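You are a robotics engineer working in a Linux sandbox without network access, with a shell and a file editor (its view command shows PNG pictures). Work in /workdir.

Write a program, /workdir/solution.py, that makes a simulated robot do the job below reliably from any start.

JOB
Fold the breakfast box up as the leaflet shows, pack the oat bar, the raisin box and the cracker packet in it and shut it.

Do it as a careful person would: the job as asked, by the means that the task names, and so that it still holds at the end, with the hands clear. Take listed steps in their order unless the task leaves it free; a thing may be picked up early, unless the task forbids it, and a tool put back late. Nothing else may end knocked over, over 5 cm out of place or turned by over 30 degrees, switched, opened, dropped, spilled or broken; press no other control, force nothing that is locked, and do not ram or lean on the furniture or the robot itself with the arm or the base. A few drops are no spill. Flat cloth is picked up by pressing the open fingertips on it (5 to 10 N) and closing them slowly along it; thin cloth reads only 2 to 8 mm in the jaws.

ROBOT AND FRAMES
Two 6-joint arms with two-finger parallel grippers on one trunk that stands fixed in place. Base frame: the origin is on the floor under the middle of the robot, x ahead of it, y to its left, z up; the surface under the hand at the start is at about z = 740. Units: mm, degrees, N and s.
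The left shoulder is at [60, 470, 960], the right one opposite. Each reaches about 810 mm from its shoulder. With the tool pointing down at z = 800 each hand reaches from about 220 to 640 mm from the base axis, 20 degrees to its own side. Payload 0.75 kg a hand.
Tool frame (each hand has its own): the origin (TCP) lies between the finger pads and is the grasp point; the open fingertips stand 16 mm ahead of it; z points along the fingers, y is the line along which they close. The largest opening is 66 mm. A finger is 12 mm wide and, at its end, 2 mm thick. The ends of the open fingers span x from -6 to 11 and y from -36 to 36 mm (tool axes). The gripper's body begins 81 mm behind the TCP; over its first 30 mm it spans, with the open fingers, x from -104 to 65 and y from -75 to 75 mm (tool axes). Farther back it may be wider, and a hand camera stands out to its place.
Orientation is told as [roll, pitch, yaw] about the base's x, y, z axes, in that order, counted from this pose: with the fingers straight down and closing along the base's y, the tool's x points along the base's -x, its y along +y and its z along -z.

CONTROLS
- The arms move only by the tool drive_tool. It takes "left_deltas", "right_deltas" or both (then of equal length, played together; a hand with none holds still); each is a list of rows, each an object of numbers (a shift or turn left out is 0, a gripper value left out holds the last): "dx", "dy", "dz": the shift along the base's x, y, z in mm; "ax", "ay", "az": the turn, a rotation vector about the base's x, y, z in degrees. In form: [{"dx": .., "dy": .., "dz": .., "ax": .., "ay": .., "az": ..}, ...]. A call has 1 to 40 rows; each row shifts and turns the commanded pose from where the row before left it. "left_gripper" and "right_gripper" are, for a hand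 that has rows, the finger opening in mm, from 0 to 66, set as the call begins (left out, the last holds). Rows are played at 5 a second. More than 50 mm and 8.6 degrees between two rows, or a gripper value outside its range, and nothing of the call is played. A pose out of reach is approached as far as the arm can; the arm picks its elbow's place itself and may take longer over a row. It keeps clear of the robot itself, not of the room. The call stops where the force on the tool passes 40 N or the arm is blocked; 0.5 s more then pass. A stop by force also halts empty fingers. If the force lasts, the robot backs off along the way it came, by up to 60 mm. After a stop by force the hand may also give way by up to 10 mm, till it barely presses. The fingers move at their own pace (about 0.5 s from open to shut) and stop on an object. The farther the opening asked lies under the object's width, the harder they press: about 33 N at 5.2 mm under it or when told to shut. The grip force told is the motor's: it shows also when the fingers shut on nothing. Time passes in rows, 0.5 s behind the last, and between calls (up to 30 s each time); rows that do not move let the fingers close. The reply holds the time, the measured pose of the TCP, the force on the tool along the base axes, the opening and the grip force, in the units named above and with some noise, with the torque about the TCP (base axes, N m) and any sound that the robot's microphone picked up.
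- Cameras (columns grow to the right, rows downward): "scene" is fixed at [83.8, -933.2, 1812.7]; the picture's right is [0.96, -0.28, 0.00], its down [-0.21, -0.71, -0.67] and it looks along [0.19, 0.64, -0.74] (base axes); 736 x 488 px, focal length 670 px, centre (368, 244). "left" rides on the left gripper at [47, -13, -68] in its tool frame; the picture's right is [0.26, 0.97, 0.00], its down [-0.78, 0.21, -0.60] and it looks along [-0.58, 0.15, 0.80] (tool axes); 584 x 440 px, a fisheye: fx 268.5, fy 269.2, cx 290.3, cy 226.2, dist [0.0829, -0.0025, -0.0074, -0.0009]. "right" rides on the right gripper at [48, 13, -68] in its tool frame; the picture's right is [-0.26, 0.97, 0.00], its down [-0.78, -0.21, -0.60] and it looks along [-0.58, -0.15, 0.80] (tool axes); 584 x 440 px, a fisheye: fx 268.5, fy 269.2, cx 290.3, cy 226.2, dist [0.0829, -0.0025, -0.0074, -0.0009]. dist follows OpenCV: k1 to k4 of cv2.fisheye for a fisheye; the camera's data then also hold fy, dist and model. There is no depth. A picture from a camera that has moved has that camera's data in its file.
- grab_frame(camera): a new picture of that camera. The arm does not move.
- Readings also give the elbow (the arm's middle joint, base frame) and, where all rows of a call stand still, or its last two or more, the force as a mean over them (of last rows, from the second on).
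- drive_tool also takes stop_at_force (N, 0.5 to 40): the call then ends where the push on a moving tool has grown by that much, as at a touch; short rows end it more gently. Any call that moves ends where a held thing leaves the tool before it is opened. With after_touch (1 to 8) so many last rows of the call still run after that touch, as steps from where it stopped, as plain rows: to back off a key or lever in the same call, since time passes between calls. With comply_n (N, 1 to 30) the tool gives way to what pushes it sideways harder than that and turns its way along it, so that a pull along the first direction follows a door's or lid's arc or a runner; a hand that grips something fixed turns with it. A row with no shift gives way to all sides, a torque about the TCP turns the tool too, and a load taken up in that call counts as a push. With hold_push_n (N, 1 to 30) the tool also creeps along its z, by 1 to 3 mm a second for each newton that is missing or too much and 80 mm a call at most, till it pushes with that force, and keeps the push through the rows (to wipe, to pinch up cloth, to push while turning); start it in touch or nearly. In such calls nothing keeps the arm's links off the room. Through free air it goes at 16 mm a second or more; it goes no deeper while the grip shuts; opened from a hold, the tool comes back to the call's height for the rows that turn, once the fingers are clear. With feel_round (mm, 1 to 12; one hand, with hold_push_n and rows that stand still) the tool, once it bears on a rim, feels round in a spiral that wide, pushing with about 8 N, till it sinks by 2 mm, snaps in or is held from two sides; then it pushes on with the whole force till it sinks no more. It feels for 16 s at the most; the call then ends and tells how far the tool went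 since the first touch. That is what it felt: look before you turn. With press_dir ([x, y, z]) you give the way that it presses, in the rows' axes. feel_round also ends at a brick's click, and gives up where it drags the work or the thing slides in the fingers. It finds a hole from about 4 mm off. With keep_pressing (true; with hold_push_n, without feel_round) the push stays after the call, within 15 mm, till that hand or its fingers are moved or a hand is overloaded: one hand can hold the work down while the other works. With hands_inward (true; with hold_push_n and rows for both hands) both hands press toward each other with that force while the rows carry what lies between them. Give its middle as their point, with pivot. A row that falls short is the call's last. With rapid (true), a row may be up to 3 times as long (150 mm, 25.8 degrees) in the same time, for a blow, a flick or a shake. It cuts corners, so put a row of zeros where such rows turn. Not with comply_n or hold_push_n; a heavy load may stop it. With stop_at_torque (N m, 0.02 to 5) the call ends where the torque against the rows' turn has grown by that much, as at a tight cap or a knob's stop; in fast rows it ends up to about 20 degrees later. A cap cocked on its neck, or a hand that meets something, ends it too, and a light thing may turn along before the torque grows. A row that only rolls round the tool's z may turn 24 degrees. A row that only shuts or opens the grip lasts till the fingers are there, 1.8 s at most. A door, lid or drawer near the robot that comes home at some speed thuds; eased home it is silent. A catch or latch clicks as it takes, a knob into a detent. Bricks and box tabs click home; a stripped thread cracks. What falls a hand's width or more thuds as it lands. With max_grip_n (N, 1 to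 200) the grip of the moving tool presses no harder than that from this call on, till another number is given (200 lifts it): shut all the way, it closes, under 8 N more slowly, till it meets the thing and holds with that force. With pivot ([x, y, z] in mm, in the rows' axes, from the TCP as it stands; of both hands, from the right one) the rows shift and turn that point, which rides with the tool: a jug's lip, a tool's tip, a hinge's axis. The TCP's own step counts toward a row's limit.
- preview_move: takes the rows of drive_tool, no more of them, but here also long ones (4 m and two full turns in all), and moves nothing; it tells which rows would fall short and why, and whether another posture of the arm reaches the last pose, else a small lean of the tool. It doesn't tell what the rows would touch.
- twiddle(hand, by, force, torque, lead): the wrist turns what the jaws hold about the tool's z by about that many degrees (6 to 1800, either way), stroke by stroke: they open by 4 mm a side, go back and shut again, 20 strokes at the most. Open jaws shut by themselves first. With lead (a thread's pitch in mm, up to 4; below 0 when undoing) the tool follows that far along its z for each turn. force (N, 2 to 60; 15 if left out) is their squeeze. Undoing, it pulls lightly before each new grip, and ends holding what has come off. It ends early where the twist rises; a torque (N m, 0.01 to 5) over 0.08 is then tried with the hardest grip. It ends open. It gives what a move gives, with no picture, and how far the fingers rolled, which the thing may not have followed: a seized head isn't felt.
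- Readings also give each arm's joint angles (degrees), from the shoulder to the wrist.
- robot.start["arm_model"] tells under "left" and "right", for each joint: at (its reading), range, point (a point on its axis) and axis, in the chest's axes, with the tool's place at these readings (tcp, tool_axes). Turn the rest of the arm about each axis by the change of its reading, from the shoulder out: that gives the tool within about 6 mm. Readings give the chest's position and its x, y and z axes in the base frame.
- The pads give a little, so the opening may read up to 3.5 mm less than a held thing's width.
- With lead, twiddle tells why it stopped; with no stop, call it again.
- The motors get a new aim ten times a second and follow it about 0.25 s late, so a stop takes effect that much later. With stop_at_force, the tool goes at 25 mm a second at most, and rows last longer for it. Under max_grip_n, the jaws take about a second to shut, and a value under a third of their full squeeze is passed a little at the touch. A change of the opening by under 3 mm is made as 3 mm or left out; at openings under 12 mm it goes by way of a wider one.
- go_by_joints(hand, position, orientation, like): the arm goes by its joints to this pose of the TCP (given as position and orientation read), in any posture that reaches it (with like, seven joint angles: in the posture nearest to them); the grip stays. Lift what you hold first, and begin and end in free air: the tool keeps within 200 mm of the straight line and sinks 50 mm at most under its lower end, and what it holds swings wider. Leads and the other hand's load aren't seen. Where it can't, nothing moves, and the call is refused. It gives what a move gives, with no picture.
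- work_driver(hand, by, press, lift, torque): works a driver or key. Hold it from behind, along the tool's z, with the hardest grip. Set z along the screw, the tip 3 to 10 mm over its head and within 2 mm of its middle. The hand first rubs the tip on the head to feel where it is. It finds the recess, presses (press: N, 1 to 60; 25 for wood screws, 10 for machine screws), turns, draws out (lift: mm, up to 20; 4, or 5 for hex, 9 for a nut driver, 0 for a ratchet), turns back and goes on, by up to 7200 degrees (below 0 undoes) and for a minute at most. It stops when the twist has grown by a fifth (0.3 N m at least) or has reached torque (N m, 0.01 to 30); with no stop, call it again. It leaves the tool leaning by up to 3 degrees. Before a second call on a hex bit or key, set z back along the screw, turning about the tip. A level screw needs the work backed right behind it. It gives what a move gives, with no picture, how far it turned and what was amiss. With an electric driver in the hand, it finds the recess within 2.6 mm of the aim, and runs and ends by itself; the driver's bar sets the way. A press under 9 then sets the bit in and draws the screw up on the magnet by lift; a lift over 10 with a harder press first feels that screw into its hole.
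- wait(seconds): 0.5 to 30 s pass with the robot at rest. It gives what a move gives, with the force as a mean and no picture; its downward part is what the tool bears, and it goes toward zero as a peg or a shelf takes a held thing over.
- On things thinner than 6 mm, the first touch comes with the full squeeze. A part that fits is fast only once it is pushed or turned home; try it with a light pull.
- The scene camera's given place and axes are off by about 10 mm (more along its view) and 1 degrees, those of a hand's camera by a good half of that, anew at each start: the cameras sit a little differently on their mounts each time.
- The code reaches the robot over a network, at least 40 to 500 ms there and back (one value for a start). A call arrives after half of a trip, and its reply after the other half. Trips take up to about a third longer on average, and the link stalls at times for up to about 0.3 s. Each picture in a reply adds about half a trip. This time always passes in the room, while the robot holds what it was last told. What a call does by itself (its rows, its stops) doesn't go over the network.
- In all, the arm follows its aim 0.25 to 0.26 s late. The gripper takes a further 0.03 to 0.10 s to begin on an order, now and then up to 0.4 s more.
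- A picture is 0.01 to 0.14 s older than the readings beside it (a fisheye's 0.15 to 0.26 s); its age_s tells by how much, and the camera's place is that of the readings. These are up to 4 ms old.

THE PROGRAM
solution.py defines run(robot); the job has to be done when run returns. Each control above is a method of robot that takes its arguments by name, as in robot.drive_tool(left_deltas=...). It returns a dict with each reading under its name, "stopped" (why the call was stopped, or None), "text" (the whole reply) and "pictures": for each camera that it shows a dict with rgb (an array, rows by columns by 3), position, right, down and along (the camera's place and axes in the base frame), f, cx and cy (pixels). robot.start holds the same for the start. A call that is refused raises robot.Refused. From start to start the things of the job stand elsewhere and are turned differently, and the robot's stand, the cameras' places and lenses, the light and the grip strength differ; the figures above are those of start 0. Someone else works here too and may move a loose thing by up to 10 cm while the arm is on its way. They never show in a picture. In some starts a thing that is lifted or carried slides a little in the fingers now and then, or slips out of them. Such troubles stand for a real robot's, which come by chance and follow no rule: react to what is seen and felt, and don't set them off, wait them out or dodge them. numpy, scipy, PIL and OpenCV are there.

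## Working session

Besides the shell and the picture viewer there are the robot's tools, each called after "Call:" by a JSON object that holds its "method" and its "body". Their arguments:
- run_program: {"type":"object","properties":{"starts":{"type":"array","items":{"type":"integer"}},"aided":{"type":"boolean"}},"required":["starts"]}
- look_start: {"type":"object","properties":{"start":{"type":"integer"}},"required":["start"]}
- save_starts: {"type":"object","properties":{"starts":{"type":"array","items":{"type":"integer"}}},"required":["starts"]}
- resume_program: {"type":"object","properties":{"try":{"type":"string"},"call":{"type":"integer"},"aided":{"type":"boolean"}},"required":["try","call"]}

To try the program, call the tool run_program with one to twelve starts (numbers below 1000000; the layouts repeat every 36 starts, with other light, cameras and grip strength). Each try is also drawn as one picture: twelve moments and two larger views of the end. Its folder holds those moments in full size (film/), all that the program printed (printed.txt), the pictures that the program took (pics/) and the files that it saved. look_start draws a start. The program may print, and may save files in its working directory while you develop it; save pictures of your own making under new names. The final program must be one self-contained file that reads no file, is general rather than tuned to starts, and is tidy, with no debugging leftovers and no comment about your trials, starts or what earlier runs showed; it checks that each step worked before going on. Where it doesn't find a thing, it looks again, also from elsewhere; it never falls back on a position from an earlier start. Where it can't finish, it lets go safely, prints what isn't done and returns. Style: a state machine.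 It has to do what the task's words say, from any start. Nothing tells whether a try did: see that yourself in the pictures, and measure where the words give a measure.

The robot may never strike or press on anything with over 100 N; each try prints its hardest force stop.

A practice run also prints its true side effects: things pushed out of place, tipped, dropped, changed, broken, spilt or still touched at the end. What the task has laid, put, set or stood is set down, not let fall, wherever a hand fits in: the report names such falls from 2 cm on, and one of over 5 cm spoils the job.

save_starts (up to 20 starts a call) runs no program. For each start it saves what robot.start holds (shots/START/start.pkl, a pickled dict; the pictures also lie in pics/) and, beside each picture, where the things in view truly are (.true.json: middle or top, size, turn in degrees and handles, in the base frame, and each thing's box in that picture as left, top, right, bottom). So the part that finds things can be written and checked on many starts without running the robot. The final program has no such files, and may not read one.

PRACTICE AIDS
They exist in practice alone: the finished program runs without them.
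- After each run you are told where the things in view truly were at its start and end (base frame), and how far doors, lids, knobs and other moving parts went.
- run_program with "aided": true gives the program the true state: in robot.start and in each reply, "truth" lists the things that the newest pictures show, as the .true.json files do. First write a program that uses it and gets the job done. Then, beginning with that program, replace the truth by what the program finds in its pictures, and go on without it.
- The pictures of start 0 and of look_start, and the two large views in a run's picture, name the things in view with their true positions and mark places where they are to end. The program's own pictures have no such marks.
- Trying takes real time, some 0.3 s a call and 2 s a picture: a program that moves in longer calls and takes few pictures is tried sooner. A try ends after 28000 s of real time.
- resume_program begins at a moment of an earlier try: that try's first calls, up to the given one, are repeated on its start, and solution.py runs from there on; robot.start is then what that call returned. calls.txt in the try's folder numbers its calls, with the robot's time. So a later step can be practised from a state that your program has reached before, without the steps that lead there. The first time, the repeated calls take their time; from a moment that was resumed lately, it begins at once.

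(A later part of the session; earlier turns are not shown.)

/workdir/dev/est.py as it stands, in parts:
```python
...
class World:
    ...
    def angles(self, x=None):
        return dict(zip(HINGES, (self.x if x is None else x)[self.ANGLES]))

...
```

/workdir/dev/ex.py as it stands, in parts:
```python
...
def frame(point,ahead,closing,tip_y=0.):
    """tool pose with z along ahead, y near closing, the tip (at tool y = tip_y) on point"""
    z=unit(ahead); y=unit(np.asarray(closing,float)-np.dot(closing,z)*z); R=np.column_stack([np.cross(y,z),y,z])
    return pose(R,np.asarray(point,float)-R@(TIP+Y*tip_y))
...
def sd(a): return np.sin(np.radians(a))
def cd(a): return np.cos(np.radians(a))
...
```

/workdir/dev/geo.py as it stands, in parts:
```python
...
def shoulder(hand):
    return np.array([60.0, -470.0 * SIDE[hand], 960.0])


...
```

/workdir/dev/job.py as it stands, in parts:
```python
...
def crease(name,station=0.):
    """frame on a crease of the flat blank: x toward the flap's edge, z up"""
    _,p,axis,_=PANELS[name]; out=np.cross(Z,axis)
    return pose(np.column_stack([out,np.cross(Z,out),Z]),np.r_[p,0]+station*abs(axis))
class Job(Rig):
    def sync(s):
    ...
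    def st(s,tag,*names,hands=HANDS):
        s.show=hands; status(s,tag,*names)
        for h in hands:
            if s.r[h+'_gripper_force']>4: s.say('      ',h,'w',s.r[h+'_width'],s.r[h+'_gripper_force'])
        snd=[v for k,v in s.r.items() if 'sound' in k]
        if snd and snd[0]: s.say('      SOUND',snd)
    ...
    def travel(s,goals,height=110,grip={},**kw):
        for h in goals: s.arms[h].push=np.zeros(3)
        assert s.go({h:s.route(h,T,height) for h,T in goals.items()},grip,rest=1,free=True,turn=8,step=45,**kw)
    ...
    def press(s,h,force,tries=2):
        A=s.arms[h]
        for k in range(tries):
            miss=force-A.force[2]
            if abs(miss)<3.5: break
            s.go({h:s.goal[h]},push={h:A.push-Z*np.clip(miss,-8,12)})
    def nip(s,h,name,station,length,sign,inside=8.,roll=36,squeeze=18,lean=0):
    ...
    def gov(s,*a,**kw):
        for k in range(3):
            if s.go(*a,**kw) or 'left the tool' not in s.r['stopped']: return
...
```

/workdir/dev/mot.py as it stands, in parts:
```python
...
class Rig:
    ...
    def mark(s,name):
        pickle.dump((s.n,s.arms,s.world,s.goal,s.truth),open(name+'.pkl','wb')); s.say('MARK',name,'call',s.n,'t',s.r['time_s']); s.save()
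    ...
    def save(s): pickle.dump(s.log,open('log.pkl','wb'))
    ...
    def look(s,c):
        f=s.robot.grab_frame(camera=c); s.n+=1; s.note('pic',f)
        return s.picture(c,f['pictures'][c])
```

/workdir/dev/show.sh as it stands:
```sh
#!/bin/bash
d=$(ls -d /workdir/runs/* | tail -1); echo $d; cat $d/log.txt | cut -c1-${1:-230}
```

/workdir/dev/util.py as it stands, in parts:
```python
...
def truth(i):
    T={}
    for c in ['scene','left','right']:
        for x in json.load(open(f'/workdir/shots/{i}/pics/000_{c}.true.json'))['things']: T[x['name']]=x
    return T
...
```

```bash
cd /workdir; cat dev/est.py dev/vis.py dev/util.py
```

```text
from vis import *

HANDS = ("left", "right")
HINGES = NAMES[1:]
TIP = np.array([3.3, 0.0, 15.5])
MOUNT = {"left": pose(Rotation.from_matrix([[0.256, -0.776, -0.577], [0.967, 0.206, 0.152], [0.0, -0.597, 0.802]]).as_matrix(), (47.3, -11.8, -68.3)),
         "right": pose(Rotation.from_matrix([[-0.257, -0.776, -0.577], [0.966, -0.206, -0.154], [0.0, -0.597, 0.802]]).as_matrix(), (47.3, 11.8, -68.3))}


def weight_torques(hand, q):
    """Rough gravity torques at shoulder and elbow, about 1 in a usual posture."""
    points, axes, tool = arm_frames(hand, q)
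    masses = ((points[1] + points[2]) / 2, (points[2] + points[3]) / 2, points[3] + 90 * tool[:3, 2])
    levers = [sum(axes[j] @ np.cross(m - points[j], -Z) for m in masses[j - 1:]) for j in (1, 2)]
    return np.array([0, levers[0] / 900, levers[1] / 400, 0, 0, 0])


class World:
    """Gaussian estimate of the arms' and cameras' errors, the box's place and its crease angles."""

    ARM_SPREAD = [4, 4, 4, 0.4, 0.4, 0.4] + [1.5, 1, 1, 4, 3, 3] + [0.4, 0.4] + [5, 5, 5, 0.7, 0.7, 0.7]
    ARM = {"left": slice(0, 20), "right": slice(20, 40)}
    SCENE, BOX, ANGLES = slice(40, 46), slice(46, 49), slice(49, 49 + len(HINGES))

    def __init__(self):
        spread = self.ARM_SPREAD * 2 + [12, 12, 18, 1.1, 1.1, 1.1] + [40, 40, 4] + [0.05] * len(HINGES)
        self.x = np.zeros(len(spread))
        self.cov = np.diag(np.square(spread, dtype=float))

    def box(self, x=None):
        return on_table(*(self.x if x is None else x)[self.BOX])

    def angles(self, x=None):
        return dict(zip(HINGES, (self.x if x is None else x)[self.ANGLES]))

    def arm_error(self, hand, q, x):
        e = x[self.ARM[hand]]
        base = pose(position=shoulder(hand)) @ twist(e[:6]) @ pose(position=-shoulder(hand))
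        return base, e[6:12] + np.r_[0, e[12:14], 0, 0, 0] * weight_torques(hand, q)

    def tool(self, hand, q, x=None):
        """True pose of the tool at these joint readings."""
        base, offsets = self.arm_error(hand, q, self.x if x is None else x)
        return base @ forward(hand, q + offsets)

    def readings_for(self, hand, tool, near):
        """Joint readings at which the tool truly has this pose."""
        base, offsets = self.arm_error(hand, near, self.x)
        q = joints_for(hand, inverse(base) @ tool, near + offsets)
        return None if q is None else q - self.arm_error(hand, q, self.x)[1]

    def mount(self, hand, x=None):
        return MOUNT[hand] @ twist((self.x if x is None else x)[self.ARM[hand]][14:])

    def camera(self, picture, x=None):
        x = self.x if x is None else x
        if picture.name == "scene":
            return picture.told @ twist(x[self.SCENE])
        return self.tool(picture.name, picture.joints, x) @ self.mount(picture.name, x)

    def loosen(self, shift=0.0, turn=0.0, **angles):
        """Add doubt to the box's place; set creases to (expected angle, spread)."""
        self.cov[self.BOX, self.BOX] += np.diag(np.square([shift, shift, turn]))
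        for name, (value, spread) in angles.items():
            i = self.ANGLES.start + HINGES.index(name)
            self.x[i] = value
            self.cov[i, :] = self.cov[:, i] = 0
            self.cov[i, i] = spread ** 2

    def update(self, pictures, reaches=(12, 8, 5, 3, 3)):
        """Fit the box's outline in the pictures; returns the share and number of edge points that agree."""
        count = len(self.x)
        jitter = np.tile([0.5, 0.5, 0.5, 0.12, 0.12, 0.12], len(pictures))
        prior = np.zeros((count + len(jitter),) * 2)
        prior[:count, :count] = np.linalg.inv(self.cov)
        prior[count:, count:] = np.diag(jitter ** -2.0)
        start = np.r_[self.x, 0 * jitter]
        x = start.copy()

        def view(k, v):
            return inverse(self.box(v)) @ self.camera(pictures[k], v) @ twist(v[count + 6 * k:count + 6 * k + 6])

        for reach in reaches:
            now, slopes = [], []
            for k, picture in enumerate(pictures):
                camera, angles = view(k, x), self.angles(x)
                edges = find_edges(picture, camera, angles, reach)
                errors = edge_errors(picture, camera, angles, edges)
                slope = np.zeros((len(errors), len(x)))
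                local = np.column_stack([(edge_errors(picture, camera @ twist(0.01 * e), angles, edges) - errors) / 0.01
                                         for e in np.eye(6)])
                own = self.SCENE if picture.name == "scene" else self.ARM[picture.name]
                for i in np.r_[own, self.BOX, count + 6 * k:count + 6 * k + 6]:
                    change = inverse(camera) @ view(k, x + 0.01 * np.eye(len(x))[i])
                    slope[:, i] = local @ np.r_[change[:3, 3], logm(change[:3, :3])] / 0.01
                for i, name in enumerate(HINGES, self.ANGLES.start):
                    if self.cov[i, i] > 0.01:
                        moved = {**angles, name: angles[name] + 0.01}
                        slope[:, i] = (edge_errors(picture, camera, moved, edges) - errors) / 0.01
                now.append(errors)
                slopes.append(slope)
            now, slope = np.concatenate(now), np.concatenate(slopes)
            step, scale = np.zeros(len(x)), reach / 4
            for _ in range(6):
                weight = 1 / (1 + ((now + slope @ step) / scale) ** 2) / max(scale, 1.2) ** 2
                normal = slope.T @ (slope * weight[:, None]) + prior
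                step = -np.linalg.solve(normal, slope.T @ (weight * now) + prior @ (x - start))
            x = x + step
        self.x, self.cov = x[:count], np.linalg.inv(normal)[:count, :count]
        good = int((np.abs(now + slope @ step) < 1.2).sum())
        return good / max(len(now), 1), good
from geo import *

NAMES = list(PANELS)


def inside(polygon, points, margin=0.0):
    """Which flat points lie inside a (nearly convex, anticlockwise) outline."""
    hull = HULLS[polygon]
    return ((points[..., None, :2] * hull[:, :2]).sum(-1) < hull[:, 2] + margin).all(-1)


def half_planes(outline):
    corners = cv2.convexHull(np.array(outline, np.float32), clockwise=False)[:, 0].astype(float)
    along = np.roll(corners, -1, 0) - corners
    normals = np.stack([along[:, 1], -along[:, 0]], 1) / np.linalg.norm(along, axis=1)[:, None]
    return np.column_stack([normals, (normals * corners).sum(1)])


HULLS = {name: half_planes(panel[3]) for name, panel in PANELS.items()}


def rim_points(spacing=7.0):
    """Points round each panel: panel index, place in the blank, outward direction, neighbour."""
    rows = []
    for index, name in enumerate(NAMES):
        corners = np.array(PANELS[name][3], float)
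        if cv2.contourArea(corners.astype(np.float32), True) < 0:
            corners = corners[::-1]
        for a, b in zip(corners, np.roll(corners, -1, 0)):
            length = np.linalg.norm(b - a)
            out = np.array([b[1] - a[1], a[0] - b[0]]) / length
            count = int((length - 3) / spacing + 0.5)
            for k in range(count):
                point = a + (b - a) * (1.5 + (length - 3) * (k + 0.5) / count) / length
                joined = [n for n in NAMES if n != name and inside(n, point + 0.6 * out)
                          and (PANELS[n][0] == name or PANELS[name][0] == n)]
                rows.append([index, *point, *out, NAMES.index(joined[0]) if joined else -1])
    rows = np.array(rows)
    zeros = np.zeros(len(rows))
    return (rows[:, 0].astype(int), np.column_stack([rows[:, 1:3], zeros]),
            np.column_stack([rows[:, 3:5], zeros]), rows[:, 5].astype(int))


RIM_PANEL, RIM_POINT, RIM_OUT, RIM_NEXT = rim_points()


def stacked(angles):
    poses = panel_poses(angles)
    return np.array([poses[name] for name in NAMES])


def carry(poses, points):
    return np.einsum("nij,nj->ni", poses[:, :3, :3], points) + poses[:, :3, 3]


def first_hit(poses, eye, targets):
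    """Where rays from the eye first meet card, as a share of the way to their targets, and on which panel."""
    share, which = np.full(len(targets), np.inf), np.full(len(targets), -1)
    for index, name in enumerate(NAMES):
        back = inverse(poses[index])
        start, ends = apply(back, eye), apply(back, targets)
        for face in (0.0, CARD):
            with np.errstate(divide="ignore", invalid="ignore"):
                s = (face - start[2]) / (ends[:, 2] - start[2])
                hit = (s > 0) & (s < share) & inside(name, start + s[:, None] * (ends - start))
            share[hit], which[hit] = s[hit], index
    return share, which


def outline_seen(picture, camera, angles):
    """Visible rim points for a camera pose in the box frame: panel, point, pixel, outward normal, backdrop."""
    poses = stacked(angles)
    eye = camera[:3, 3]
    each = poses[RIM_PANEL]
    place = carry(each, RIM_POINT + Z * CARD / 2)
    out = np.einsum("nij,nj->ni", each[:, :3, :3], RIM_OUT)
    face = each[:, :3, 2]
    to_eye = eye - place
    distance = np.linalg.norm(to_eye, axis=1)
    top_near = (to_eye * face).sum(1) > 0
    cut_seen = (to_eye * out).sum(1) > 0
    points = RIM_POINT + np.outer(top_near != cut_seen, Z * CARD)
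    place = carry(each, points)
    to_camera = inverse(camera)
    pixels = picture.project(apply(to_camera, place))
    along = picture.project(apply(to_camera, place + np.cross(face, out))) - pixels
    normals = np.stack([along[:, 1], -along[:, 0]], 1) / (np.linalg.norm(along, axis=1)[:, None] + 1e-9)
    middle = picture.project(apply(to_camera, carry(each, RIM_POINT - 3 * RIM_OUT + Z * CARD / 2)))
    normals *= np.sign(((pixels - middle) * normals).sum(1))[:, None]
    keep = (pixels > 6).all(1) & (pixels < picture.size - 6).all(1) & (apply(to_camera, place)[:, 2] > 20)
    share, _ = first_hit(poses, eye, place)
    keep &= share > 1 - 4.0 / distance
    backdrop = np.full(len(place), -1)
    for offset in (5.0, 2.0):
        rays = picture.rays(pixels + offset * normals) @ camera[:3, :3].T
        share, which = first_hit(poses, eye, eye + rays * distance[:, None])
        backdrop = np.where(which >= 0, which, backdrop)
        keep &= (which < 0) | (share > 1 + 6.0 / distance)
    return RIM_PANEL[keep], points[keep], pixels[keep], normals[keep], backdrop[keep]


def find_edges(picture, camera, angles, reach):
    """Match the box's outline against the table: panel, point, found pixel, normal."""
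    panel, points, pixels, normals, backdrop = outline_seen(picture, camera, angles)
    keep = backdrop < 0
    panel, points, pixels, normals = panel[keep], points[keep], pixels[keep], normals[keep]
    if not len(panel):
        return panel, points, pixels, normals
    steps = np.arange(-reach - 4, reach + 4.01, 0.5)
    line = pixels[:, None] + steps[None, :, None] * normals[:, None]
    brown = picture.sample(picture.brown, line)
    light = np.log(picture.sample(picture.light, line) + 4)
    lit = cv2.erode(light, np.ones((1, 17))) > np.log(picture.dark + 4)
    kernel = np.array([[1, 1, 1, 1, 1, 0.5, 0, -0.5, -1, -1, -1, -1, -1]], np.float32) / 5.5
    fall = cv2.filter2D(brown, -1, kernel)
    rise = -cv2.filter2D(light, -1, kernel)
    score = np.where(lit & (fall > 0.08), fall + 0.3 * np.clip(rise, -0.2, 0.8), 0)
    score[:, :8] = score[:, -8:] = 0
    best = np.argmax(score * (1 - 0.4 * (steps / (reach + 4)) ** 2), 1).clip(1, len(steps) - 2)
    rows = np.arange(len(best))
    before, peak, after = score[rows, best - 1], score[rows, best], score[rows, best + 1]
    good = (peak > 0.15) & (before > 0) & (after > 0)
    shift = steps[best] + 0.5 * np.clip(0.5 * (before - after) / np.minimum(before - 2 * peak + after, -1e-4), -1, 1)
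    return panel[good], points[good], (pixels + shift[:, None] * normals)[good], normals[good]


def edge_errors(picture, camera, angles, edges):
    panel, points, pixels, normals = edges
    seen = picture.project(apply(inverse(camera), carry(stacked(angles)[panel], points)))
    return ((seen - pixels) * normals).sum(1)


def solve(errors, x, sigma, scale, rounds=3):
    """Robust Gauss-Newton; x is pulled toward zero with the given spreads."""
    sigma = np.asarray(sigma, float)
    for _ in range(rounds):
        now = errors(x)
        slope = np.column_stack([(errors(x + 0.01 * e) - now) / 0.01 for e in np.eye(len(x))])
        step = np.zeros(len(x))
        for _ in range(4):
            weight = 1 / (1 + ((now + slope @ step) / scale) ** 2) / max(scale, 1.5) ** 2
            normal = slope.T @ (slope * weight[:, None]) + np.diag(sigma ** -2.0)
            step = -np.linalg.solve(normal, slope.T @ (weight * now) + x / sigma ** 2)
        x = x + step
    return x, normal


def fit_camera(picture, camera, angles, sigma, reaches=(24, 16, 10, 6, 4, 3)):
    x = np.zeros(6)
    for reach in reaches:
        edges = find_edges(picture, camera @ twist(x), angles, reach)
        x, normal = solve(lambda v: edge_errors(picture, camera @ twist(v), angles, edges), x, sigma, reach / 4, 2)
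    return camera @ twist(x), edges, edge_errors(picture, camera @ twist(x), angles, edges), normal


def blank_mask(yaw, cell, size):
    mask = np.zeros((size, size), np.uint8)
    for panel in PANELS.values():
        corners = (np.array(panel[3]) + (0, 90)) @ rot(Z, yaw)[:2, :2].T / cell + size // 2
        cv2.fillPoly(mask, [np.round(corners[:, ::-1] * 8).astype(np.int32)], 1, shift=3)
    return mask


def search_blank(picture, camera, yaws, cell=6.0):
    """Coarse place of the flat blank on the table, and how well it fits."""
    xs, ys = np.arange(-300, 1000, cell), np.arange(-1000, 700, cell)
    grid = np.stack([*np.meshgrid(xs, ys, indexing="ij"), np.full((len(xs), len(ys)), TABLE)], -1)
    local = apply(inverse(camera), grid)
    pixels = picture.project(local)
    valid = (picture.sample(picture.light, pixels) > picture.dark) & (local[..., 2] > 0)
    brown = picture.sample(picture.brown, pixels)
    best = (-np.inf, None)
    work = valid & (abs(grid[..., 0] - 380) < 200) & (abs(grid[..., 1] + 100) < 500)
    low, high = np.percentile(brown[work], [20, 88])
    image = (np.clip((brown - (low + high) / 2) / (high - low) * 3, -1, 1) * valid).astype(np.float32)
    size = int(680 / cell) | 1
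    for yaw in yaws:
        mask = blank_mask(yaw, cell, size)
        ring = cv2.dilate(mask, np.ones((9, 9))) - mask
        band = mask - cv2.erode(mask, np.ones((9, 9)))
        template = (0.25 * mask + band - 1.0 * ring.astype(float)).astype(np.float32)
        score = cv2.matchTemplate(image, template, cv2.TM_CCORR) / np.abs(template).sum()
        i, j = np.unravel_index(score.argmax(), score.shape)
        if score[i, j] > best[0]:
            middle = np.array([xs[i + size // 2], ys[j + size // 2], 0]) + rot(Z, yaw) @ (0, 90, 0)
            best = (score[i, j], on_table(middle[0], middle[1], yaw))
    return best
import json,pickle,glob,sys
from vis import *
def loadpic(f):
    d=json.load(open(f[:-4]+'.json')); d['rgb']=cv2.imread(f)[...,::-1]
    return Picture(d)
def truth(i):
    T={}
    for c in ['scene','left','right']:
        for x in json.load(open(f'/workdir/shots/{i}/pics/000_{c}.true.json'))['things']: T[x['name']]=x
    return T
def lastrun(k=1): return sorted(glob.glob('/workdir/runs/*'))[-k]
def tile(ims,cols,out='/workdir/pics/m.png'):
    h=max(i.shape[0] for i in ims); w=max(i.shape[1] for i in ims)
    rows=(len(ims)+cols-1)//cols
    M=np.zeros((rows*h,cols*w,3),np.uint8)
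    for k,im in enumerate(ims):
        M[k//cols*h:k//cols*h+im.shape[0],k%cols*w:k%cols*w+im.shape[1]]=im
    cv2.imwrite(out,M)
def draw(pic,cam,angles,edges=None,scale=1,flip=None):
    im=cv2.resize(pic.rgb[...,::-1].copy(),None,fx=scale,fy=scale,interpolation=cv2.INTER_CUBIC)
    if cam is not None:
        pn,pt,px,nm,bd=outline_seen(pic,cam,angles)
        for p,b in zip(px,bd): cv2.circle(im,tuple(((p+.5)*scale).astype(int)),1,(0,0,255) if b<0 else (255,0,255),-1)
    if edges is not None:
        for p in edges[2]: cv2.circle(im,tuple(((p+.5)*scale).astype(int)),1,(0,255,0),-1)
    if flip or (flip is None and pic.dist is not None): im=im[::-1,::-1].copy()
    return im
def truebox(T):
    b=T['breakfast box']; a=[];
    # refine yaw from part centres
    ref={'front wall':(0,125.7),'back wall':(0,-125.7),'left side':(120.65,0),'right side':(-120.65,0),'inner wall':(0,180),'left back ear':(120.5,-125.3),'right back ear':(-120.5,-125.3),'left front ear':(120.5,127.3),'right front ear':(-120.5,127.3),'lid':(0,-246.4)}
    A=[(0,0)];B=[b['centre'][:2]]
    for k,v in ref.items():
        if 'breakfast box '+k in T: A.append(v);B.append(T['breakfast box '+k]['centre'][:2])
    A=np.array(A)@[1,1j];B=np.array(B)@[1,1j]
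    z=((B-B.mean())*np.conj(A-A.mean())).sum(); z/=abs(z); c=B.mean()-z*A.mean()
    return on_table(c.real,c.imag,np.degrees(np.angle(z)))
def xyyaw(B): return np.array([B[0,3],B[1,3],np.degrees(np.arctan2(B[1,0],B[0,0]))])
np.set_printoptions(precision=1,suppress=True,linewidth=200)
```

```bash
cd /workdir; cat dev/sh.sh dev/lg.py; ls runs/046_start10 runs/046_start10/film; cat runs/046_start10/log.txt | cut -c1-220; ls shots/10 shots/10/pics; cat shots/10/pics/000_scene.true.json | head -c 3000
```

```text
#!/bin/bash
/workdir/dev/show.sh 260 | grep -v dragged | grep -v ' w 0.0' | grep -v '^start' | sed 's/box [-0-9,]* //' | sed -z 's/\n       \(left\|right\) w/ W/g' | sed 's/  */ /g; s/\[ /[/g; s/ \]/]/g'
import sys; sys.path.insert(0,'/workdir/dev')
from job import *
from util import *
def load(run):
    return pickle.load(open(glob.glob('/workdir/runs/%03d*'%run)[0]+'/log.pkl','rb'))
def trace(run,h,a,b,*names):
    W=World()
    for e in load(run):
        if a<=e['n']<=b and e['kind']=='move':
            W.x=e['x']; B=W.box(); T=inverse(B)@W.tool(h,e['q'][h]); w=e['r'][h+'_width']; G=inverse(B)@e['goal'][h]
            t={x['name']:x for x in e['r'].get('truth',[])}
            print(e['n'],'w',w,e['r'][h+'_gripper_force'],'tips',apply(T,TIP-Y*w/2),apply(T,TIP+Y*w/2),'err',gap(G,T),'F',(B[:3,:3].T@e['r'][h+'_wrist_force']).round(),[t.get('breakfast box '+TN[n],{}).get('now') for n in names])
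if __name__=='__main__': trace(int(sys.argv[1]),sys.argv[2],int(sys.argv[3]),int(sys.argv[4]),*sys.argv[5:])
runs/046_start10:
calls.txt
film
film.png
locked.pkl
log.pkl
log.txt
pics
printed.txt
solution.py
wing1.pkl

runs/046_start10/film:
00_328s.png
01_328s.png
02_341s.png
03_341s.png
04_341s.png
05_361s.png
06_361s.png
07_380s.png
08_380s.png
09_380s.png
10_383s.png
11_383s.png
a 178 box 376,-49,-1 front 90.0 top 69.0 inner 111.1 fear+ (90.0) side+ 90.0 l tip [ 0.3 96.3 18. ] err [ 0.3 -1.1  2.7] F [  8 -10   4]
       left w 8.4 20.6

c 179 box 375,-49,-1 front 90.5 top 80.2 inner 100.3 fear+ (90.0) side+ 90.0 l tip [ 0.3 98.3 17.2] err [ 0.4 -0.8  1.4] F [-6  9 14]
       left w 12.4 20.9
heard: click, click
open 180 box 375,-49,-1 front 89.5 top 79.7 inner 99.3 fear+ (90.0) side+ 90.0 l tip [-0.4 96.2 17.4] err [-0.4 -1.8  1.1] F [ 10 -10  -5]

free 181 box 376,-46,-1 front 89.5 top 79.7 inner 99.3 fear+ (90.0) side+ 90.0 l tip [-2.  96.5 91.3] err [-2.  -1.5 -0. ] F [ 1 -1 -5]

MARK locked call 183 t 340.3
squeeze d=19 188 box 376,-46,-1 wing- 0.0 r tip [-104.6 -263.8    2. ] err [-1.7 -1.7 -1.1] F [-3 -2 25]
       right w 58.3 16.4
roll w51 189 box 379,-44,-360 wing- 24.6 r tip [ -93.  -263.4   13.5] err [-1.9 -1.2 -6.6] F [-7 -3  3]
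more 190 box 379,-44,-359 wing- 24.6 r tip [ -82.2 -263.     3.6] err [-4.3 -0.8 -5.4] F [-6 -3  9]
after 192 box 380,-43,-359 wing- 24.6
squeeze d=22 197 box 380,-43,-359 wing- 24.8 r tip [-102.4 -263.     3.2] err [-2.5 -0.8 -1.1] F [-5 -4 21]
       right w 55.6 14.2
roll w40 198 box 380,-42,-358 wing- 123.9 r tip [ -86.1 -263.5    9.8] err [-2.2 -1.4 -6.8] F [-4 -2  3]
       right w 3.4 18.6
more 199 box 382,-41,-358 wing- 134.7 r tip [ -79.9 -262.7    7.3] err [-9.  -0.4  1.6] F [-14  -6  28]
       right w 2.5 17.5
after 201 box 402,-41,-359 tilt11 wing- 96.7
MARK wing1 call 201 t 382.9
shots/10:
pics
start.pkl

shots/10/pics:
000_left.json
000_left.png
000_left.true.json
000_right.json
000_right.png
000_right.true.json
000_scene.json
000_scene.png
000_scene.true.json
{"time_s": 0.0, "things": [{"name": "breakfast box", "centre": [335.0, -22.0, 741.0], "size": [193.0, 203.0, 3.0], "yaw": 175.0, "tilt": 0, "foot_top_z": [740.0, 743.0], "box": [288, 239, 379, 306]}, {"name": "oat bar", "centre": [253.0, 392.0, 750.0], "size": [105.0, 36.0, 20.0], "yaw": -6.0, "tilt": 0, "foot_top_z": [740.0, 760.0], "box": [283, 160, 305, 172]}, {"name": "breakfast box inside", "top": [335.0, -24.0, 743.0], "size": [166.0, 166.0], "yaw": 175.0}, {"name": "raisin box", "centre": [420.0, 389.0, 749.0], "size": [62.0, 42.0, 19.0], "yaw": 81.0, "tilt": 0, "foot_top_z": [740.0, 759.0], "box": [350, 156, 366, 173]}, {"name": "cracker packet", "centre": [583.0, 158.0, 750.0], "size": [85.0, 50.0, 20.0], "yaw": 11.0, "tilt": 0, "foot_top_z": [740.0, 760.0], "box": [409, 200, 446, 222]}, {"name": "breakfast box right side", "centre": [215.0, -12.0, 741.0], "moves": "turns", "axis": [0.09, 1.0, 0.0], "pivot": [239.0, -14.0, 741.0], "now": 0.0, "shut_open": [90.0, 0.0], "box": [266, 240, 298,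 305]}, {"name": "breakfast box back wall", "centre": [324.0, -148.0, 741.0], "moves": "turns", "axis": [-1.0, 0.09, 0.0], "pivot": [326.0, -124.0, 741.0], "now": -0.0, "shut_open": [90.0, 0.0], "box": [285, 305, 379, 325]}, {"name": "breakfast box front wall", "centre": [346.0, 103.0, 741.0], "moves": "turns", "axis": [1.0, -0.09, 0.0], "pivot": [344.0, 79.0, 741.0], "now": -0.0, "shut_open": [90.0, 0.0], "box": [298, 226, 377, 240]}, {"name": "breakfast box right back ear", "centre": [204.0, -136.0, 741.0], "handles": [[206.0, -157.0, 741.0]], "moves": "turns", "axis": [-1.0, 0.09, 0.0], "pivot": [205.0, -109.0, 741.0], "now": 0.0, "shut_open": [90.0, 0.0], "box": [264, 304, 287, 327]}, {"name": "breakfast box right front ear", "centre": [226.0, 115.0, 741.0], "handles": [[232.0, 138.0, 741.0]], "moves": "turns", "axis": [1.0, -0.09, 0.0], "pivot": [223.0, 86.0, 741.0], "now": -0.0, "shut_open": [90.0, 0.0], "box": [280, 224, 299, 241]}, {"name": "breakfast box wall top", "centre": [348.0, 130.0, 741.0], "moves": "turns", "axis": [1.0, -0.09, 0.0], "pivot": [348.0, 127.0, 741.0], "now": -0.0, "shut_open": [90.0, 0.0], "box": [302, 225, 375, 226]}, {"name": "breakfast box left side", "centre": [455.0, -33.0, 741.0], "moves": "turns", "axis": [-0.09, -1.0, 0.0], "pivot": [431.0, -31.0, 741.0], "now": 0.0, "shut_open": [90.0, 0.0], "box": [377, 240, 401, 305]}, {"name": "breakfast box inner wall", "centre": [351.0, 157.0, 741.0], "handles": [[352.0, 173.0, 741.0]], "moves": "turns", "axis": [1.0, -0.09, 0.0], "pivot": [349.0, 133.0, 741.0], "now": 0.0, "shut_open": [90.0, 0.0], "box": [302, 212, 375, 225]}, {"name": "breakfast box left back ear", "centre": [444.0, -158.0, 741.0], "handles": [[432.0, -177.0, 741.0]], "moves": "turns", "axis": [-1.0, 0.09, 0.0], "pivot": [447.0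, -131.0, 741.0], "now": 0.0, "shut_open": [90.0, 0.0], "box": [380, 304, 401, 326]}, {"name": "breakfast box left front ear", "centre": [466.0, 94.0, 741.0], "handles": [[458.0, 11
```

View /workdir/start0/pics/000_scene.png

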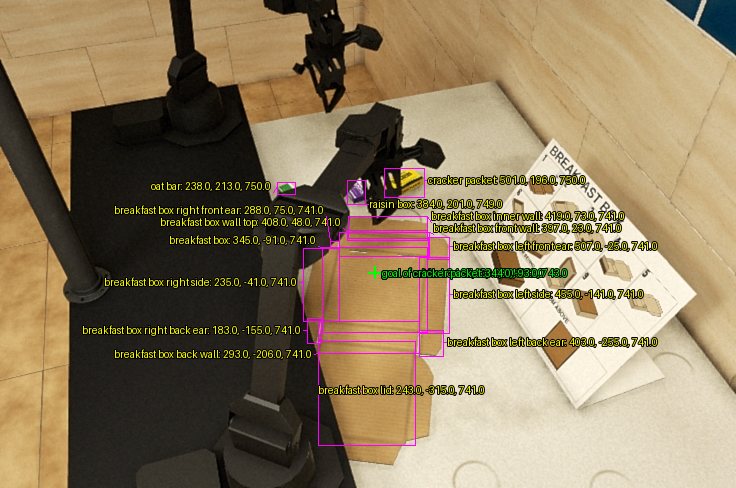

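```bash
cd /workdir; python3 - <<'E'
import sys; sys.path.insert(0,'dev')
from util import *
T={}
for i in range(20):
    for k,v in truth(i).items(): T.setdefault(k,v)
for k,v in T.items(): print(k,{a:b for a,b in v.items() if a not in('name','box')})
for i in range(20):
    t=truth(i); print(i,[ (k[:6],v['centre'][:2],v.get('yaw'),v.get('size') if 'leaf' in k else '') for k,v in t.items() if not k.startswith('breakfast box ')])
E
```

```text
breakfast box {'centre': [345.0, -91.0, 741.0], 'size': [193.0, 203.0, 3.0], 'yaw': 156.0, 'tilt': 0, 'foot_top_z': [740.0, 743.0]}
oat bar {'centre': [238.0, 213.0, 750.0], 'size': [105.0, 36.0, 20.0], 'yaw': -72.0, 'tilt': 0, 'foot_top_z': [740.0, 760.0]}
breakfast box inside {'top': [344.0, -93.0, 743.0], 'size': [166.0, 166.0], 'yaw': 156.0}
raisin box {'centre': [384.0, 201.0, 749.0], 'size': [62.0, 42.0, 19.0], 'yaw': -80.0, 'tilt': 0, 'foot_top_z': [740.0, 759.0]}
cracker packet {'centre': [501.0, 196.0, 750.0], 'size': [85.0, 50.0, 20.0], 'yaw': 21.0, 'tilt': 0, 'foot_top_z': [740.0, 760.0]}
breakfast box right side {'centre': [235.0, -41.0, 741.0], 'moves': 'turns', 'axis': [0.41, 0.91, 0.0], 'pivot': [257.0, -51.0, 741.0], 'now': 0.0, 'shut_open': [90.0, 0.0]}
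breakfast box front wall {'centre': [397.0, 23.0, 741.0], 'moves': 'turns', 'axis': [0.91, -0.41, 0.0], 'pivot': [387.0, 1.0, 741.0], 'now': -0.0, 'shut_open': [90.0, 0.0]}
breakfast box back wall {'centre': [293.0, -206.0, 741.0], 'moves': 'turns', 'axis': [-0.91, 0.41, 0.0], 'pivot': [303.0, -184.0, 741.0], 'now': -0.0, 'shut_open': [90.0, 0.0]}
breakfast box left side {'centre': [455.0, -141.0, 741.0], 'moves': 'turns', 'axis': [-0.41, -0.91, 0.0], 'pivot': [433.0, -131.0, 741.0], 'now': 0.0, 'shut_open': [90.0, 0.0]}
breakfast box wall top {'centre': [408.0, 48.0, 741.0], 'moves': 'turns', 'axis': [0.91, -0.41, 0.0], 'pivot': [406.0, 45.0, 741.0], 'now': 0.0, 'shut_open': [90.0, 0.0]}
breakfast box right front ear {'centre': [288.0, 75.0, 741.0], 'handles': [[301.0, 94.0, 741.0]], 'moves': 'turns', 'axis': [0.91, -0.41, 0.0], 'pivot': [275.0, 48.0, 741.0], 'now': -0.0, 'shut_open': [90.0, 0.0]}
breakfast box right back ear {'centre': [183.0, -155.0, 741.0], 'handles': [[179.0, -176.0, 741.0]], 'moves': 'turns', 'axis': [-0.91, 0.41, 0.0], 'pivot': [194.0, -131.0, 741.0], 'now': 0.0, 'shut_open': [90.0, 0.0]}
breakfast box inner wall {'centre': [419.0, 73.0, 741.0], 'handles': [[425.0, 87.0, 741.0]], 'moves': 'turns', 'axis': [0.91, -0.41, 0.0], 'pivot': [409.0, 51.0, 741.0], 'now': 0.0, 'shut_open': [90.0, 0.0]}
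breakfast box left front ear {'centre': [507.0, -25.0, 741.0], 'handles': [[508.0, 0.0, 741.0]], 'moves': 'turns', 'axis': [0.91, -0.41, 0.0], 'pivot': [496.0, -52.0, 741.0], 'now': -0.0, 'shut_open': [90.0, 0.0]}
breakfast box left back ear {'centre': [403.0, -255.0, 741.0], 'handles': [[385.0, -270.0, 741.0]], 'moves': 'turns', 'axis': [-0.91, 0.41, 0.0], 'pivot': [415.0, -231.0, 741.0], 'now': 0.0, 'shut_open': [90.0, 0.0]}
breakfast box lid {'centre': [243.0, -315.0, 741.0], 'moves': 'turns', 'axis': [-0.91, 0.41, 0.0], 'pivot': [283.0, -227.0, 741.0], 'now': 0.0, 'shut_open': [90.0, 0.0]}
leaflet {'centre': [688.0, -190.0, 873.0], 'size': [420.0, 193.0, 265.0], 'yaw': -90.0, 'tilt': 0, 'foot_top_z': [740.0, 1005.0]}
breakfast box right lid wing {'centre': [390.0, -529.0, 741.0], 'handles': [[379.0, -542.0, 741.0]], 'moves': 'turns', 'axis': [-0.15, 0.99, 0.0], 'pivot': [408.0, -523.0, 741.0], 'now': 0.0, 'shut_open': [90.0, 0.0]}
0 [('breakf', [345.0, -91.0], 156.0, ''), ('oat ba', [238.0, 213.0], -72.0, ''), ('raisin', [384.0, 201.0], -80.0, ''), ('cracke', [501.0, 196.0], 21.0, '')]
1 [('breakf', [297.0, -42.0], 159.0, ''), ('oat ba', [374.0, 444.0], -178.0, ''), ('raisin', [284.0, 334.0], -128.0, ''), ('cracke', [483.0, 199.0], -101.0, '')]
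2 [('breakf', [403.0, -248.0], -174.0, ''), ('oat ba', [256.0, 19.0], -67.0, ''), ('raisin', [588.0, 141.0], -73.0, ''), ('cracke', [338.0, 147.0], -64.0, ''), ('leafle', [688.0, -190.0], -90.0, [420.0, 193.0, 265.0])]
3 [('breakf', [464.0, -266.0], -172.0, ''), ('oat ba', [506.0, 202.0], 112.0, ''), ('raisin', [305.0, 15.0], -134.0, ''), ('cracke', [364.0, 107.0], -175.0, '')]
4 [('breakf', [301.0, -195.0], -173.0, ''), ('oat ba', [253.0, 106.0], 101.0, ''), ('raisin', [344.0, 79.0], 42.0, ''), ('cracke', [466.0, 225.0], -52.0, '')]
5 [('breakf', [337.0, -155.0], -165.0, ''), ('oat ba', [391.0, 140.0], -165.0, ''), ('raisin', [546.0, 119.0], -85.0, ''), ('cracke', [448.0, 251.0], -105.0, '')]
6 [('breakf', [475.0, -259.0], -159.0, ''), ('oat ba', [328.0, 59.0], 82.0, ''), ('raisin', [482.0, 128.0], 49.0, ''), ('cracke', [625.0, 79.0], 120.0, '')]
7 [('breakf', [345.0, -253.0], -167.0, ''), ('oat ba', [371.0, 179.0], 144.0, ''), ('raisin', [502.0, 145.0], 68.0, ''), ('cracke', [398.0, 76.0], -170.0, ''), ('leafle', [692.0, -207.0], -79.0, [420.0, 193.0, 265.0])]
8 [('breakf', [383.0, -159.0], -160.0, ''), ('oat ba', [528.0, 174.0], 154.0, ''), ('raisin', [526.0, 34.0], 112.0, ''), ('cracke', [361.0, 187.0], 11.0, '')]
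9 [('breakf', [478.0, 0.0], -168.0, ''), ('oat ba', [336.0, 332.0], -125.0, ''), ('raisin', [592.0, 311.0], 118.0, ''), ('cracke', [447.0, 304.0], -109.0, '')]
10 [('breakf', [335.0, -22.0], 175.0, ''), ('oat ba', [253.0, 392.0], -6.0, ''), ('raisin', [420.0, 389.0], 81.0, ''), ('cracke', [583.0, 158.0], 11.0, '')]
11 [('breakf', [315.0, -186.0], 159.0, ''), ('oat ba', [257.0, 163.0], 43.0, ''), ('raisin', [604.0, 107.0], 114.0, ''), ('cracke', [414.0, 96.0], -106.0, ''), ('leafle', [675.0, -209.0], -102.0, [420.0, 193.0, 265.0])]
12 [('breakf', [431.0, -219.0], 150.0, ''), ('oat ba', [498.0, 162.0], 15.0, ''), ('raisin', [468.0, 78.0], -36.0, ''), ('cracke', [318.0, 116.0], -30.0, '')]
13 [('breakf', [478.0, -175.0], -161.0, ''), ('oat ba', [555.0, 387.0], 158.0, ''), ('raisin', [468.0, 212.0], -141.0, ''), ('cracke', [613.0, 109.0], -17.0, '')]
14 [('breakf', [341.0, -52.0], -161.0, ''), ('oat ba', [404.0, 244.0], 15.0, ''), ('raisin', [527.0, 162.0], 107.0, ''), ('cracke', [219.0, 286.0], -151.0, '')]
15 [('breakf', [320.0, -187.0], -177.0, ''), ('oat ba', [451.0, 228.0], 112.0, ''), ('raisin', [300.0, 144.0], -66.0, ''), ('cracke', [478.0, 47.0], -96.0, '')]
16 [('breakf', [474.0, -218.0], 175.0, ''), ('oat ba', [379.0, 204.0], -15.0, ''), ('raisin', [301.0, -3.0], -33.0, ''), ('cracke', [620.0, 209.0], 81.0, '')]
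17 [('breakf', [351.0, 16.0], -164.0, ''), ('oat ba', [242.0, 282.0], 119.0, ''), ('raisin', [339.0, 329.0], -153.0, ''), ('cracke', [522.0, 207.0], -14.0, '')]
18 [('breakf', [460.0, -187.0], -172.0, ''), ('oat ba', [236.0, 118.0], 12.0, ''), ('raisin', [403.0, 281.0], 119.0, ''), ('cracke', [397.0, 88.0], 49.0, '')]
19 [('breakf', [306.0, -73.0], -175.0, ''), ('oat ba', [254.0, 378.0], 13.0, ''), ('raisin', [420.0, 226.0], -86.0, ''), ('cracke', [455.0, 330.0], -109.0, ''), ('leafle', [665.0, -170.0], -95.0, [420.0, 193.0, 265.0])]
```

View /workdir/runs/046_start10/film/03_341s.png

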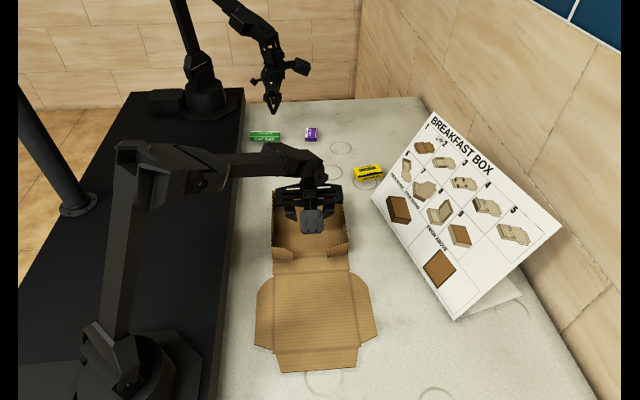

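```bash
cd /workdir; cat >> dev/job.py <<'E'
    def crimp(s,h,name,station,L,sign,lean=0,roll=42,top=160,dmax=40):
        E=s.sync()@crease(name,station); a0=s.world.angles()[name]
        def edge(a): return np.array([L*cd(a)+1.5*sd(a),L*sd(a)-1.5-1.5*cd(a)])
        ex=max(edge(a0)[0],2); d=min(dmax,66-6-ex); w=min(66,d+ex+10)
        side=Y*np.tan(np.radians(lean))*np.sign(E[:3,1]@(E[:3,3]-shoulder(h)))
        def R(z,a,w): return E@frame([-d,0,z+s.dz[h]+5*sd(lean)],side+[sd(a),0,-cd(a)],sign*np.array([cd(a),0,sd(a)]),-sign*w/2)
        a1=0 if a0<55 else 20
        s.travel({h:R(18+edge(a0)[1],a1,w)},grip={h:w})
        s.go({h:R(12,a1,w)},rest=1,step=15,free=True)
        s.go({h:R(3,a1,w)},step=5,push={h:-15*Z}); s.press(h,18); s.st('down d=%d'%d,name,hands=[h])
        def span(th,a): return (edge(th)+[d,0])@[cd(a),sd(a)]
        w=span(a0,a1); t=(edge(a0)+[d,0])@[-sd(a1),cd(a1)]
        steps=[(a1,w-2)]
        if a0<55:
            for a in (roll/3,roll*2/3,roll):
                th=np.arange(a0,120); k=np.argmax([(edge(x)+[d,0])@[-sd(a),cd(a)]>=t for x in th]+[True]); steps.append((a,span(th[min(k,len(th)-1)],a)-3))
        else: steps.append((roll,span(max(a0,80),roll)-3))
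        last=(d*sd(top)+1)/cd(top-90-roll)-3
        n=int((steps[-1][1]-last)/9)+1
        steps+=[(roll,x) for x in np.linspace(steps[-1][1],last,n+1)[1:]]
        for a,w in steps:
            s.gov({h:R(3,a,w+2)},grip={h:max(w,0) if w>12 else 0},max_grip_n=200,turn=7.5); s.st('a%d w%d'%(a,w),name,hands=[h])
            if w<=12: break
        s.gov({h:R(3,roll,30)},grip={h:30},push={h:-8*Z}); s.st('w30',name,hands=[h])
        s.gov({h:R(6,25,56)},grip={h:56},push={h:0*Z}); s.st('w56',name,hands=[h])
        s.go({h:R(55,15,56)}); s.look(h); s.st('after',name,hands=[])
E
cat > solution.py <<'E'
import sys; sys.path.insert(0,'/workdir/dev')
from job import *
def run(robot):
    s=g=Job(robot,'/workdir/runs/046_start10/locked.pkl'); g.dz={'left':1.3,'right':1.3}
    h='right'
    try:
        s.go({h:s.goal[h]})
        for name,station,sign in (('wing-',-262,1),('wing+',-262,-1),('tuck',0,1)):
            s.nip(h,name,station,39.6,sign,inside=17); s.look(h); s.st('nipped',name,hands=[])
            s.crimp(h,name,station,39.6,sign); s.mark(name)
    except (Unreachable,AssertionError) as e: g.say('FAIL',repr(e))
    g.save()
E
```

```text
(no output)
```

Call:
{"method": "resume_program", "body": {"try": "runs/046_start10", "call": 183, "aided": true}}

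```text
start 10: the program ran to its end; ended at 468 s after 77 calls; force stops 0; side effects: none; picture: runs/047_start10/film.png
truly, at the start (base frame, mm): breakfast box middle [335.0, -22.0, 741.0], turned 175.0 degrees; oat bar middle [253.0, 392.0, 750.0], turned -6.0 degrees; breakfast box inside top [335.0, -24.0, 743.0], turned 175.0 degrees; raisin box middle [420.0, 389.0, 749.0], turned 81.0 degrees; cracker packet middle [583.0, 158.0, 750.0], turned 11.0 degrees; breakfast box right side middle [215.0, -12.0, 741.0], turned to 0.0 degrees (shut 90.0, open 0.0); breakfast box back wall middle [324.0, -148.0, 741.0], turned to -0.0 degrees (shut 90.0, open 0.0); breakfast box front wall middle [346.0, 103.0, 741.0], turned to -0.0 degrees (shut 90.0, open 0.0); breakfast box right back ear middle [204.0, -136.0, 741.0], turned to 0.0 degrees (shut 90.0, open 0.0); breakfast box right front ear middle [226.0, 115.0, 741.0], turned to -0.0 degrees (shut 90.0, open 0.0); breakfast box wall top middle [348.0, 130.0, 741.0], turned to -0.0 degrees (shut 90.0, open 0.0); breakfast box left side middle [455.0, -33.0, 741.0], turned to 0.0 degrees (shut 90.0, open 0.0); breakfast box inner wall middle [351.0, 157.0, 741.0], turned to 0.0 degrees (shut 90.0, open 0.0); breakfast box left back ear middle [444.0, -158.0, 741.0], turned to 0.0 degrees (shut 90.0, open 0.0); breakfast box left front ear middle [466.0, 94.0, 741.0], turned to -0.0 degrees (shut 90.0, open 0.0); breakfast box lid middle [313.0, -268.0, 741.0], turned to 0.0 degrees (shut 90.0, open 0.0)
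truly, at the end (base frame, mm): breakfast box middle [390.0, -23.0, 742.0], turned -178.0 degrees; oat bar middle [253.0, 392.0, 750.0], turned -6.0 degrees; breakfast box inside top [390.0, -24.0, 743.0], turned -178.0 degrees; raisin box middle [420.0, 389.0, 749.0], turned 81.0 degrees; cracker packet middle [583.0, 158.0, 750.0], turned 11.0 degrees; breakfast box lid flap middle [403.0, -384.0, 747.0], turned to 15.9 degrees (shut 90.0, open 0.0); breakfast box lid middle [398.0, -269.0, 741.0], turned to 0.0 degrees (shut 90.0, open 0.0); breakfast box right lid wing middle [290.0, -276.0, 750.0], turned to 26.3 degrees (shut 90.0, open 0.0); breakfast box left lid wing middle [509.0, -268.0, 746.0], turned to 13.9 degrees (shut 90.0, open 0.0); breakfast box back wall middle [394.0, -148.0, 742.0], turned to -0.1 degrees (shut 90.0, open 0.0); breakfast box right back ear middle [323.0, -130.0, 765.0], turned to 76.1 degrees (shut 90.0, open 0.0); breakfast box left back ear middle [464.0, -124.0, 766.0], turned to 77.0 degrees (shut 90.0, open 0.0); breakfast box wall top middle [386.0, 76.0, 790.0], turned to 79.8 degrees (shut 90.0, open 0.0); breakfast box front wall middle [386.0, 79.0, 766.0], turned to 89.5 degrees (shut 90.0, open 0.0); breakfast box inner wall middle [386.0, 72.0, 767.0], turned to 99.2 degrees (shut 90.0, open 0.0); breakfast box right side middle [293.0, -26.0, 766.0], turned to 90.2 degrees (shut 90.0, open 0.0)
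truly, parts that move: breakfast box right side turns from 90 (shut) to 0 (open) degrees: 0 at the start, 0 to 90.3 on the way, 90.2 at the end; breakfast box back wall turns from 90 (shut) to 0 (open) degrees: -0 at the start, -0.3 to 0.8 on the way, -0.1 at the end; breakfast box front wall turns from 90 (shut) to 0 (open) degrees: -0 at the start, -0 to 90.5 on the way, 89.5 at the end; breakfast box right back ear turns from 90 (shut) to 0 (open) degrees: 0 at the start, 0 to 76.1 on the way, 76.1 at the end; breakfast box right front ear turns from 90 (shut) to 0 (open) degrees: -0 at the start, -0 to 89.6 on the way, 89.6 at the end; breakfast box wall top turns from 90 (shut) to 0 (open) degrees: -0 at the start, -0 to 80.2 on the way, 79.8 at the end; breakfast box left side turns from 90 (shut) to 0 (open) degrees: 0 at the start, 0 to 90 on the way, 89.9 at the end; breakfast box inner wall turns from 90 (shut) to 0 (open) degrees: 0 at the start, 0 to 111.1 on the way, 99.2 at the end
```

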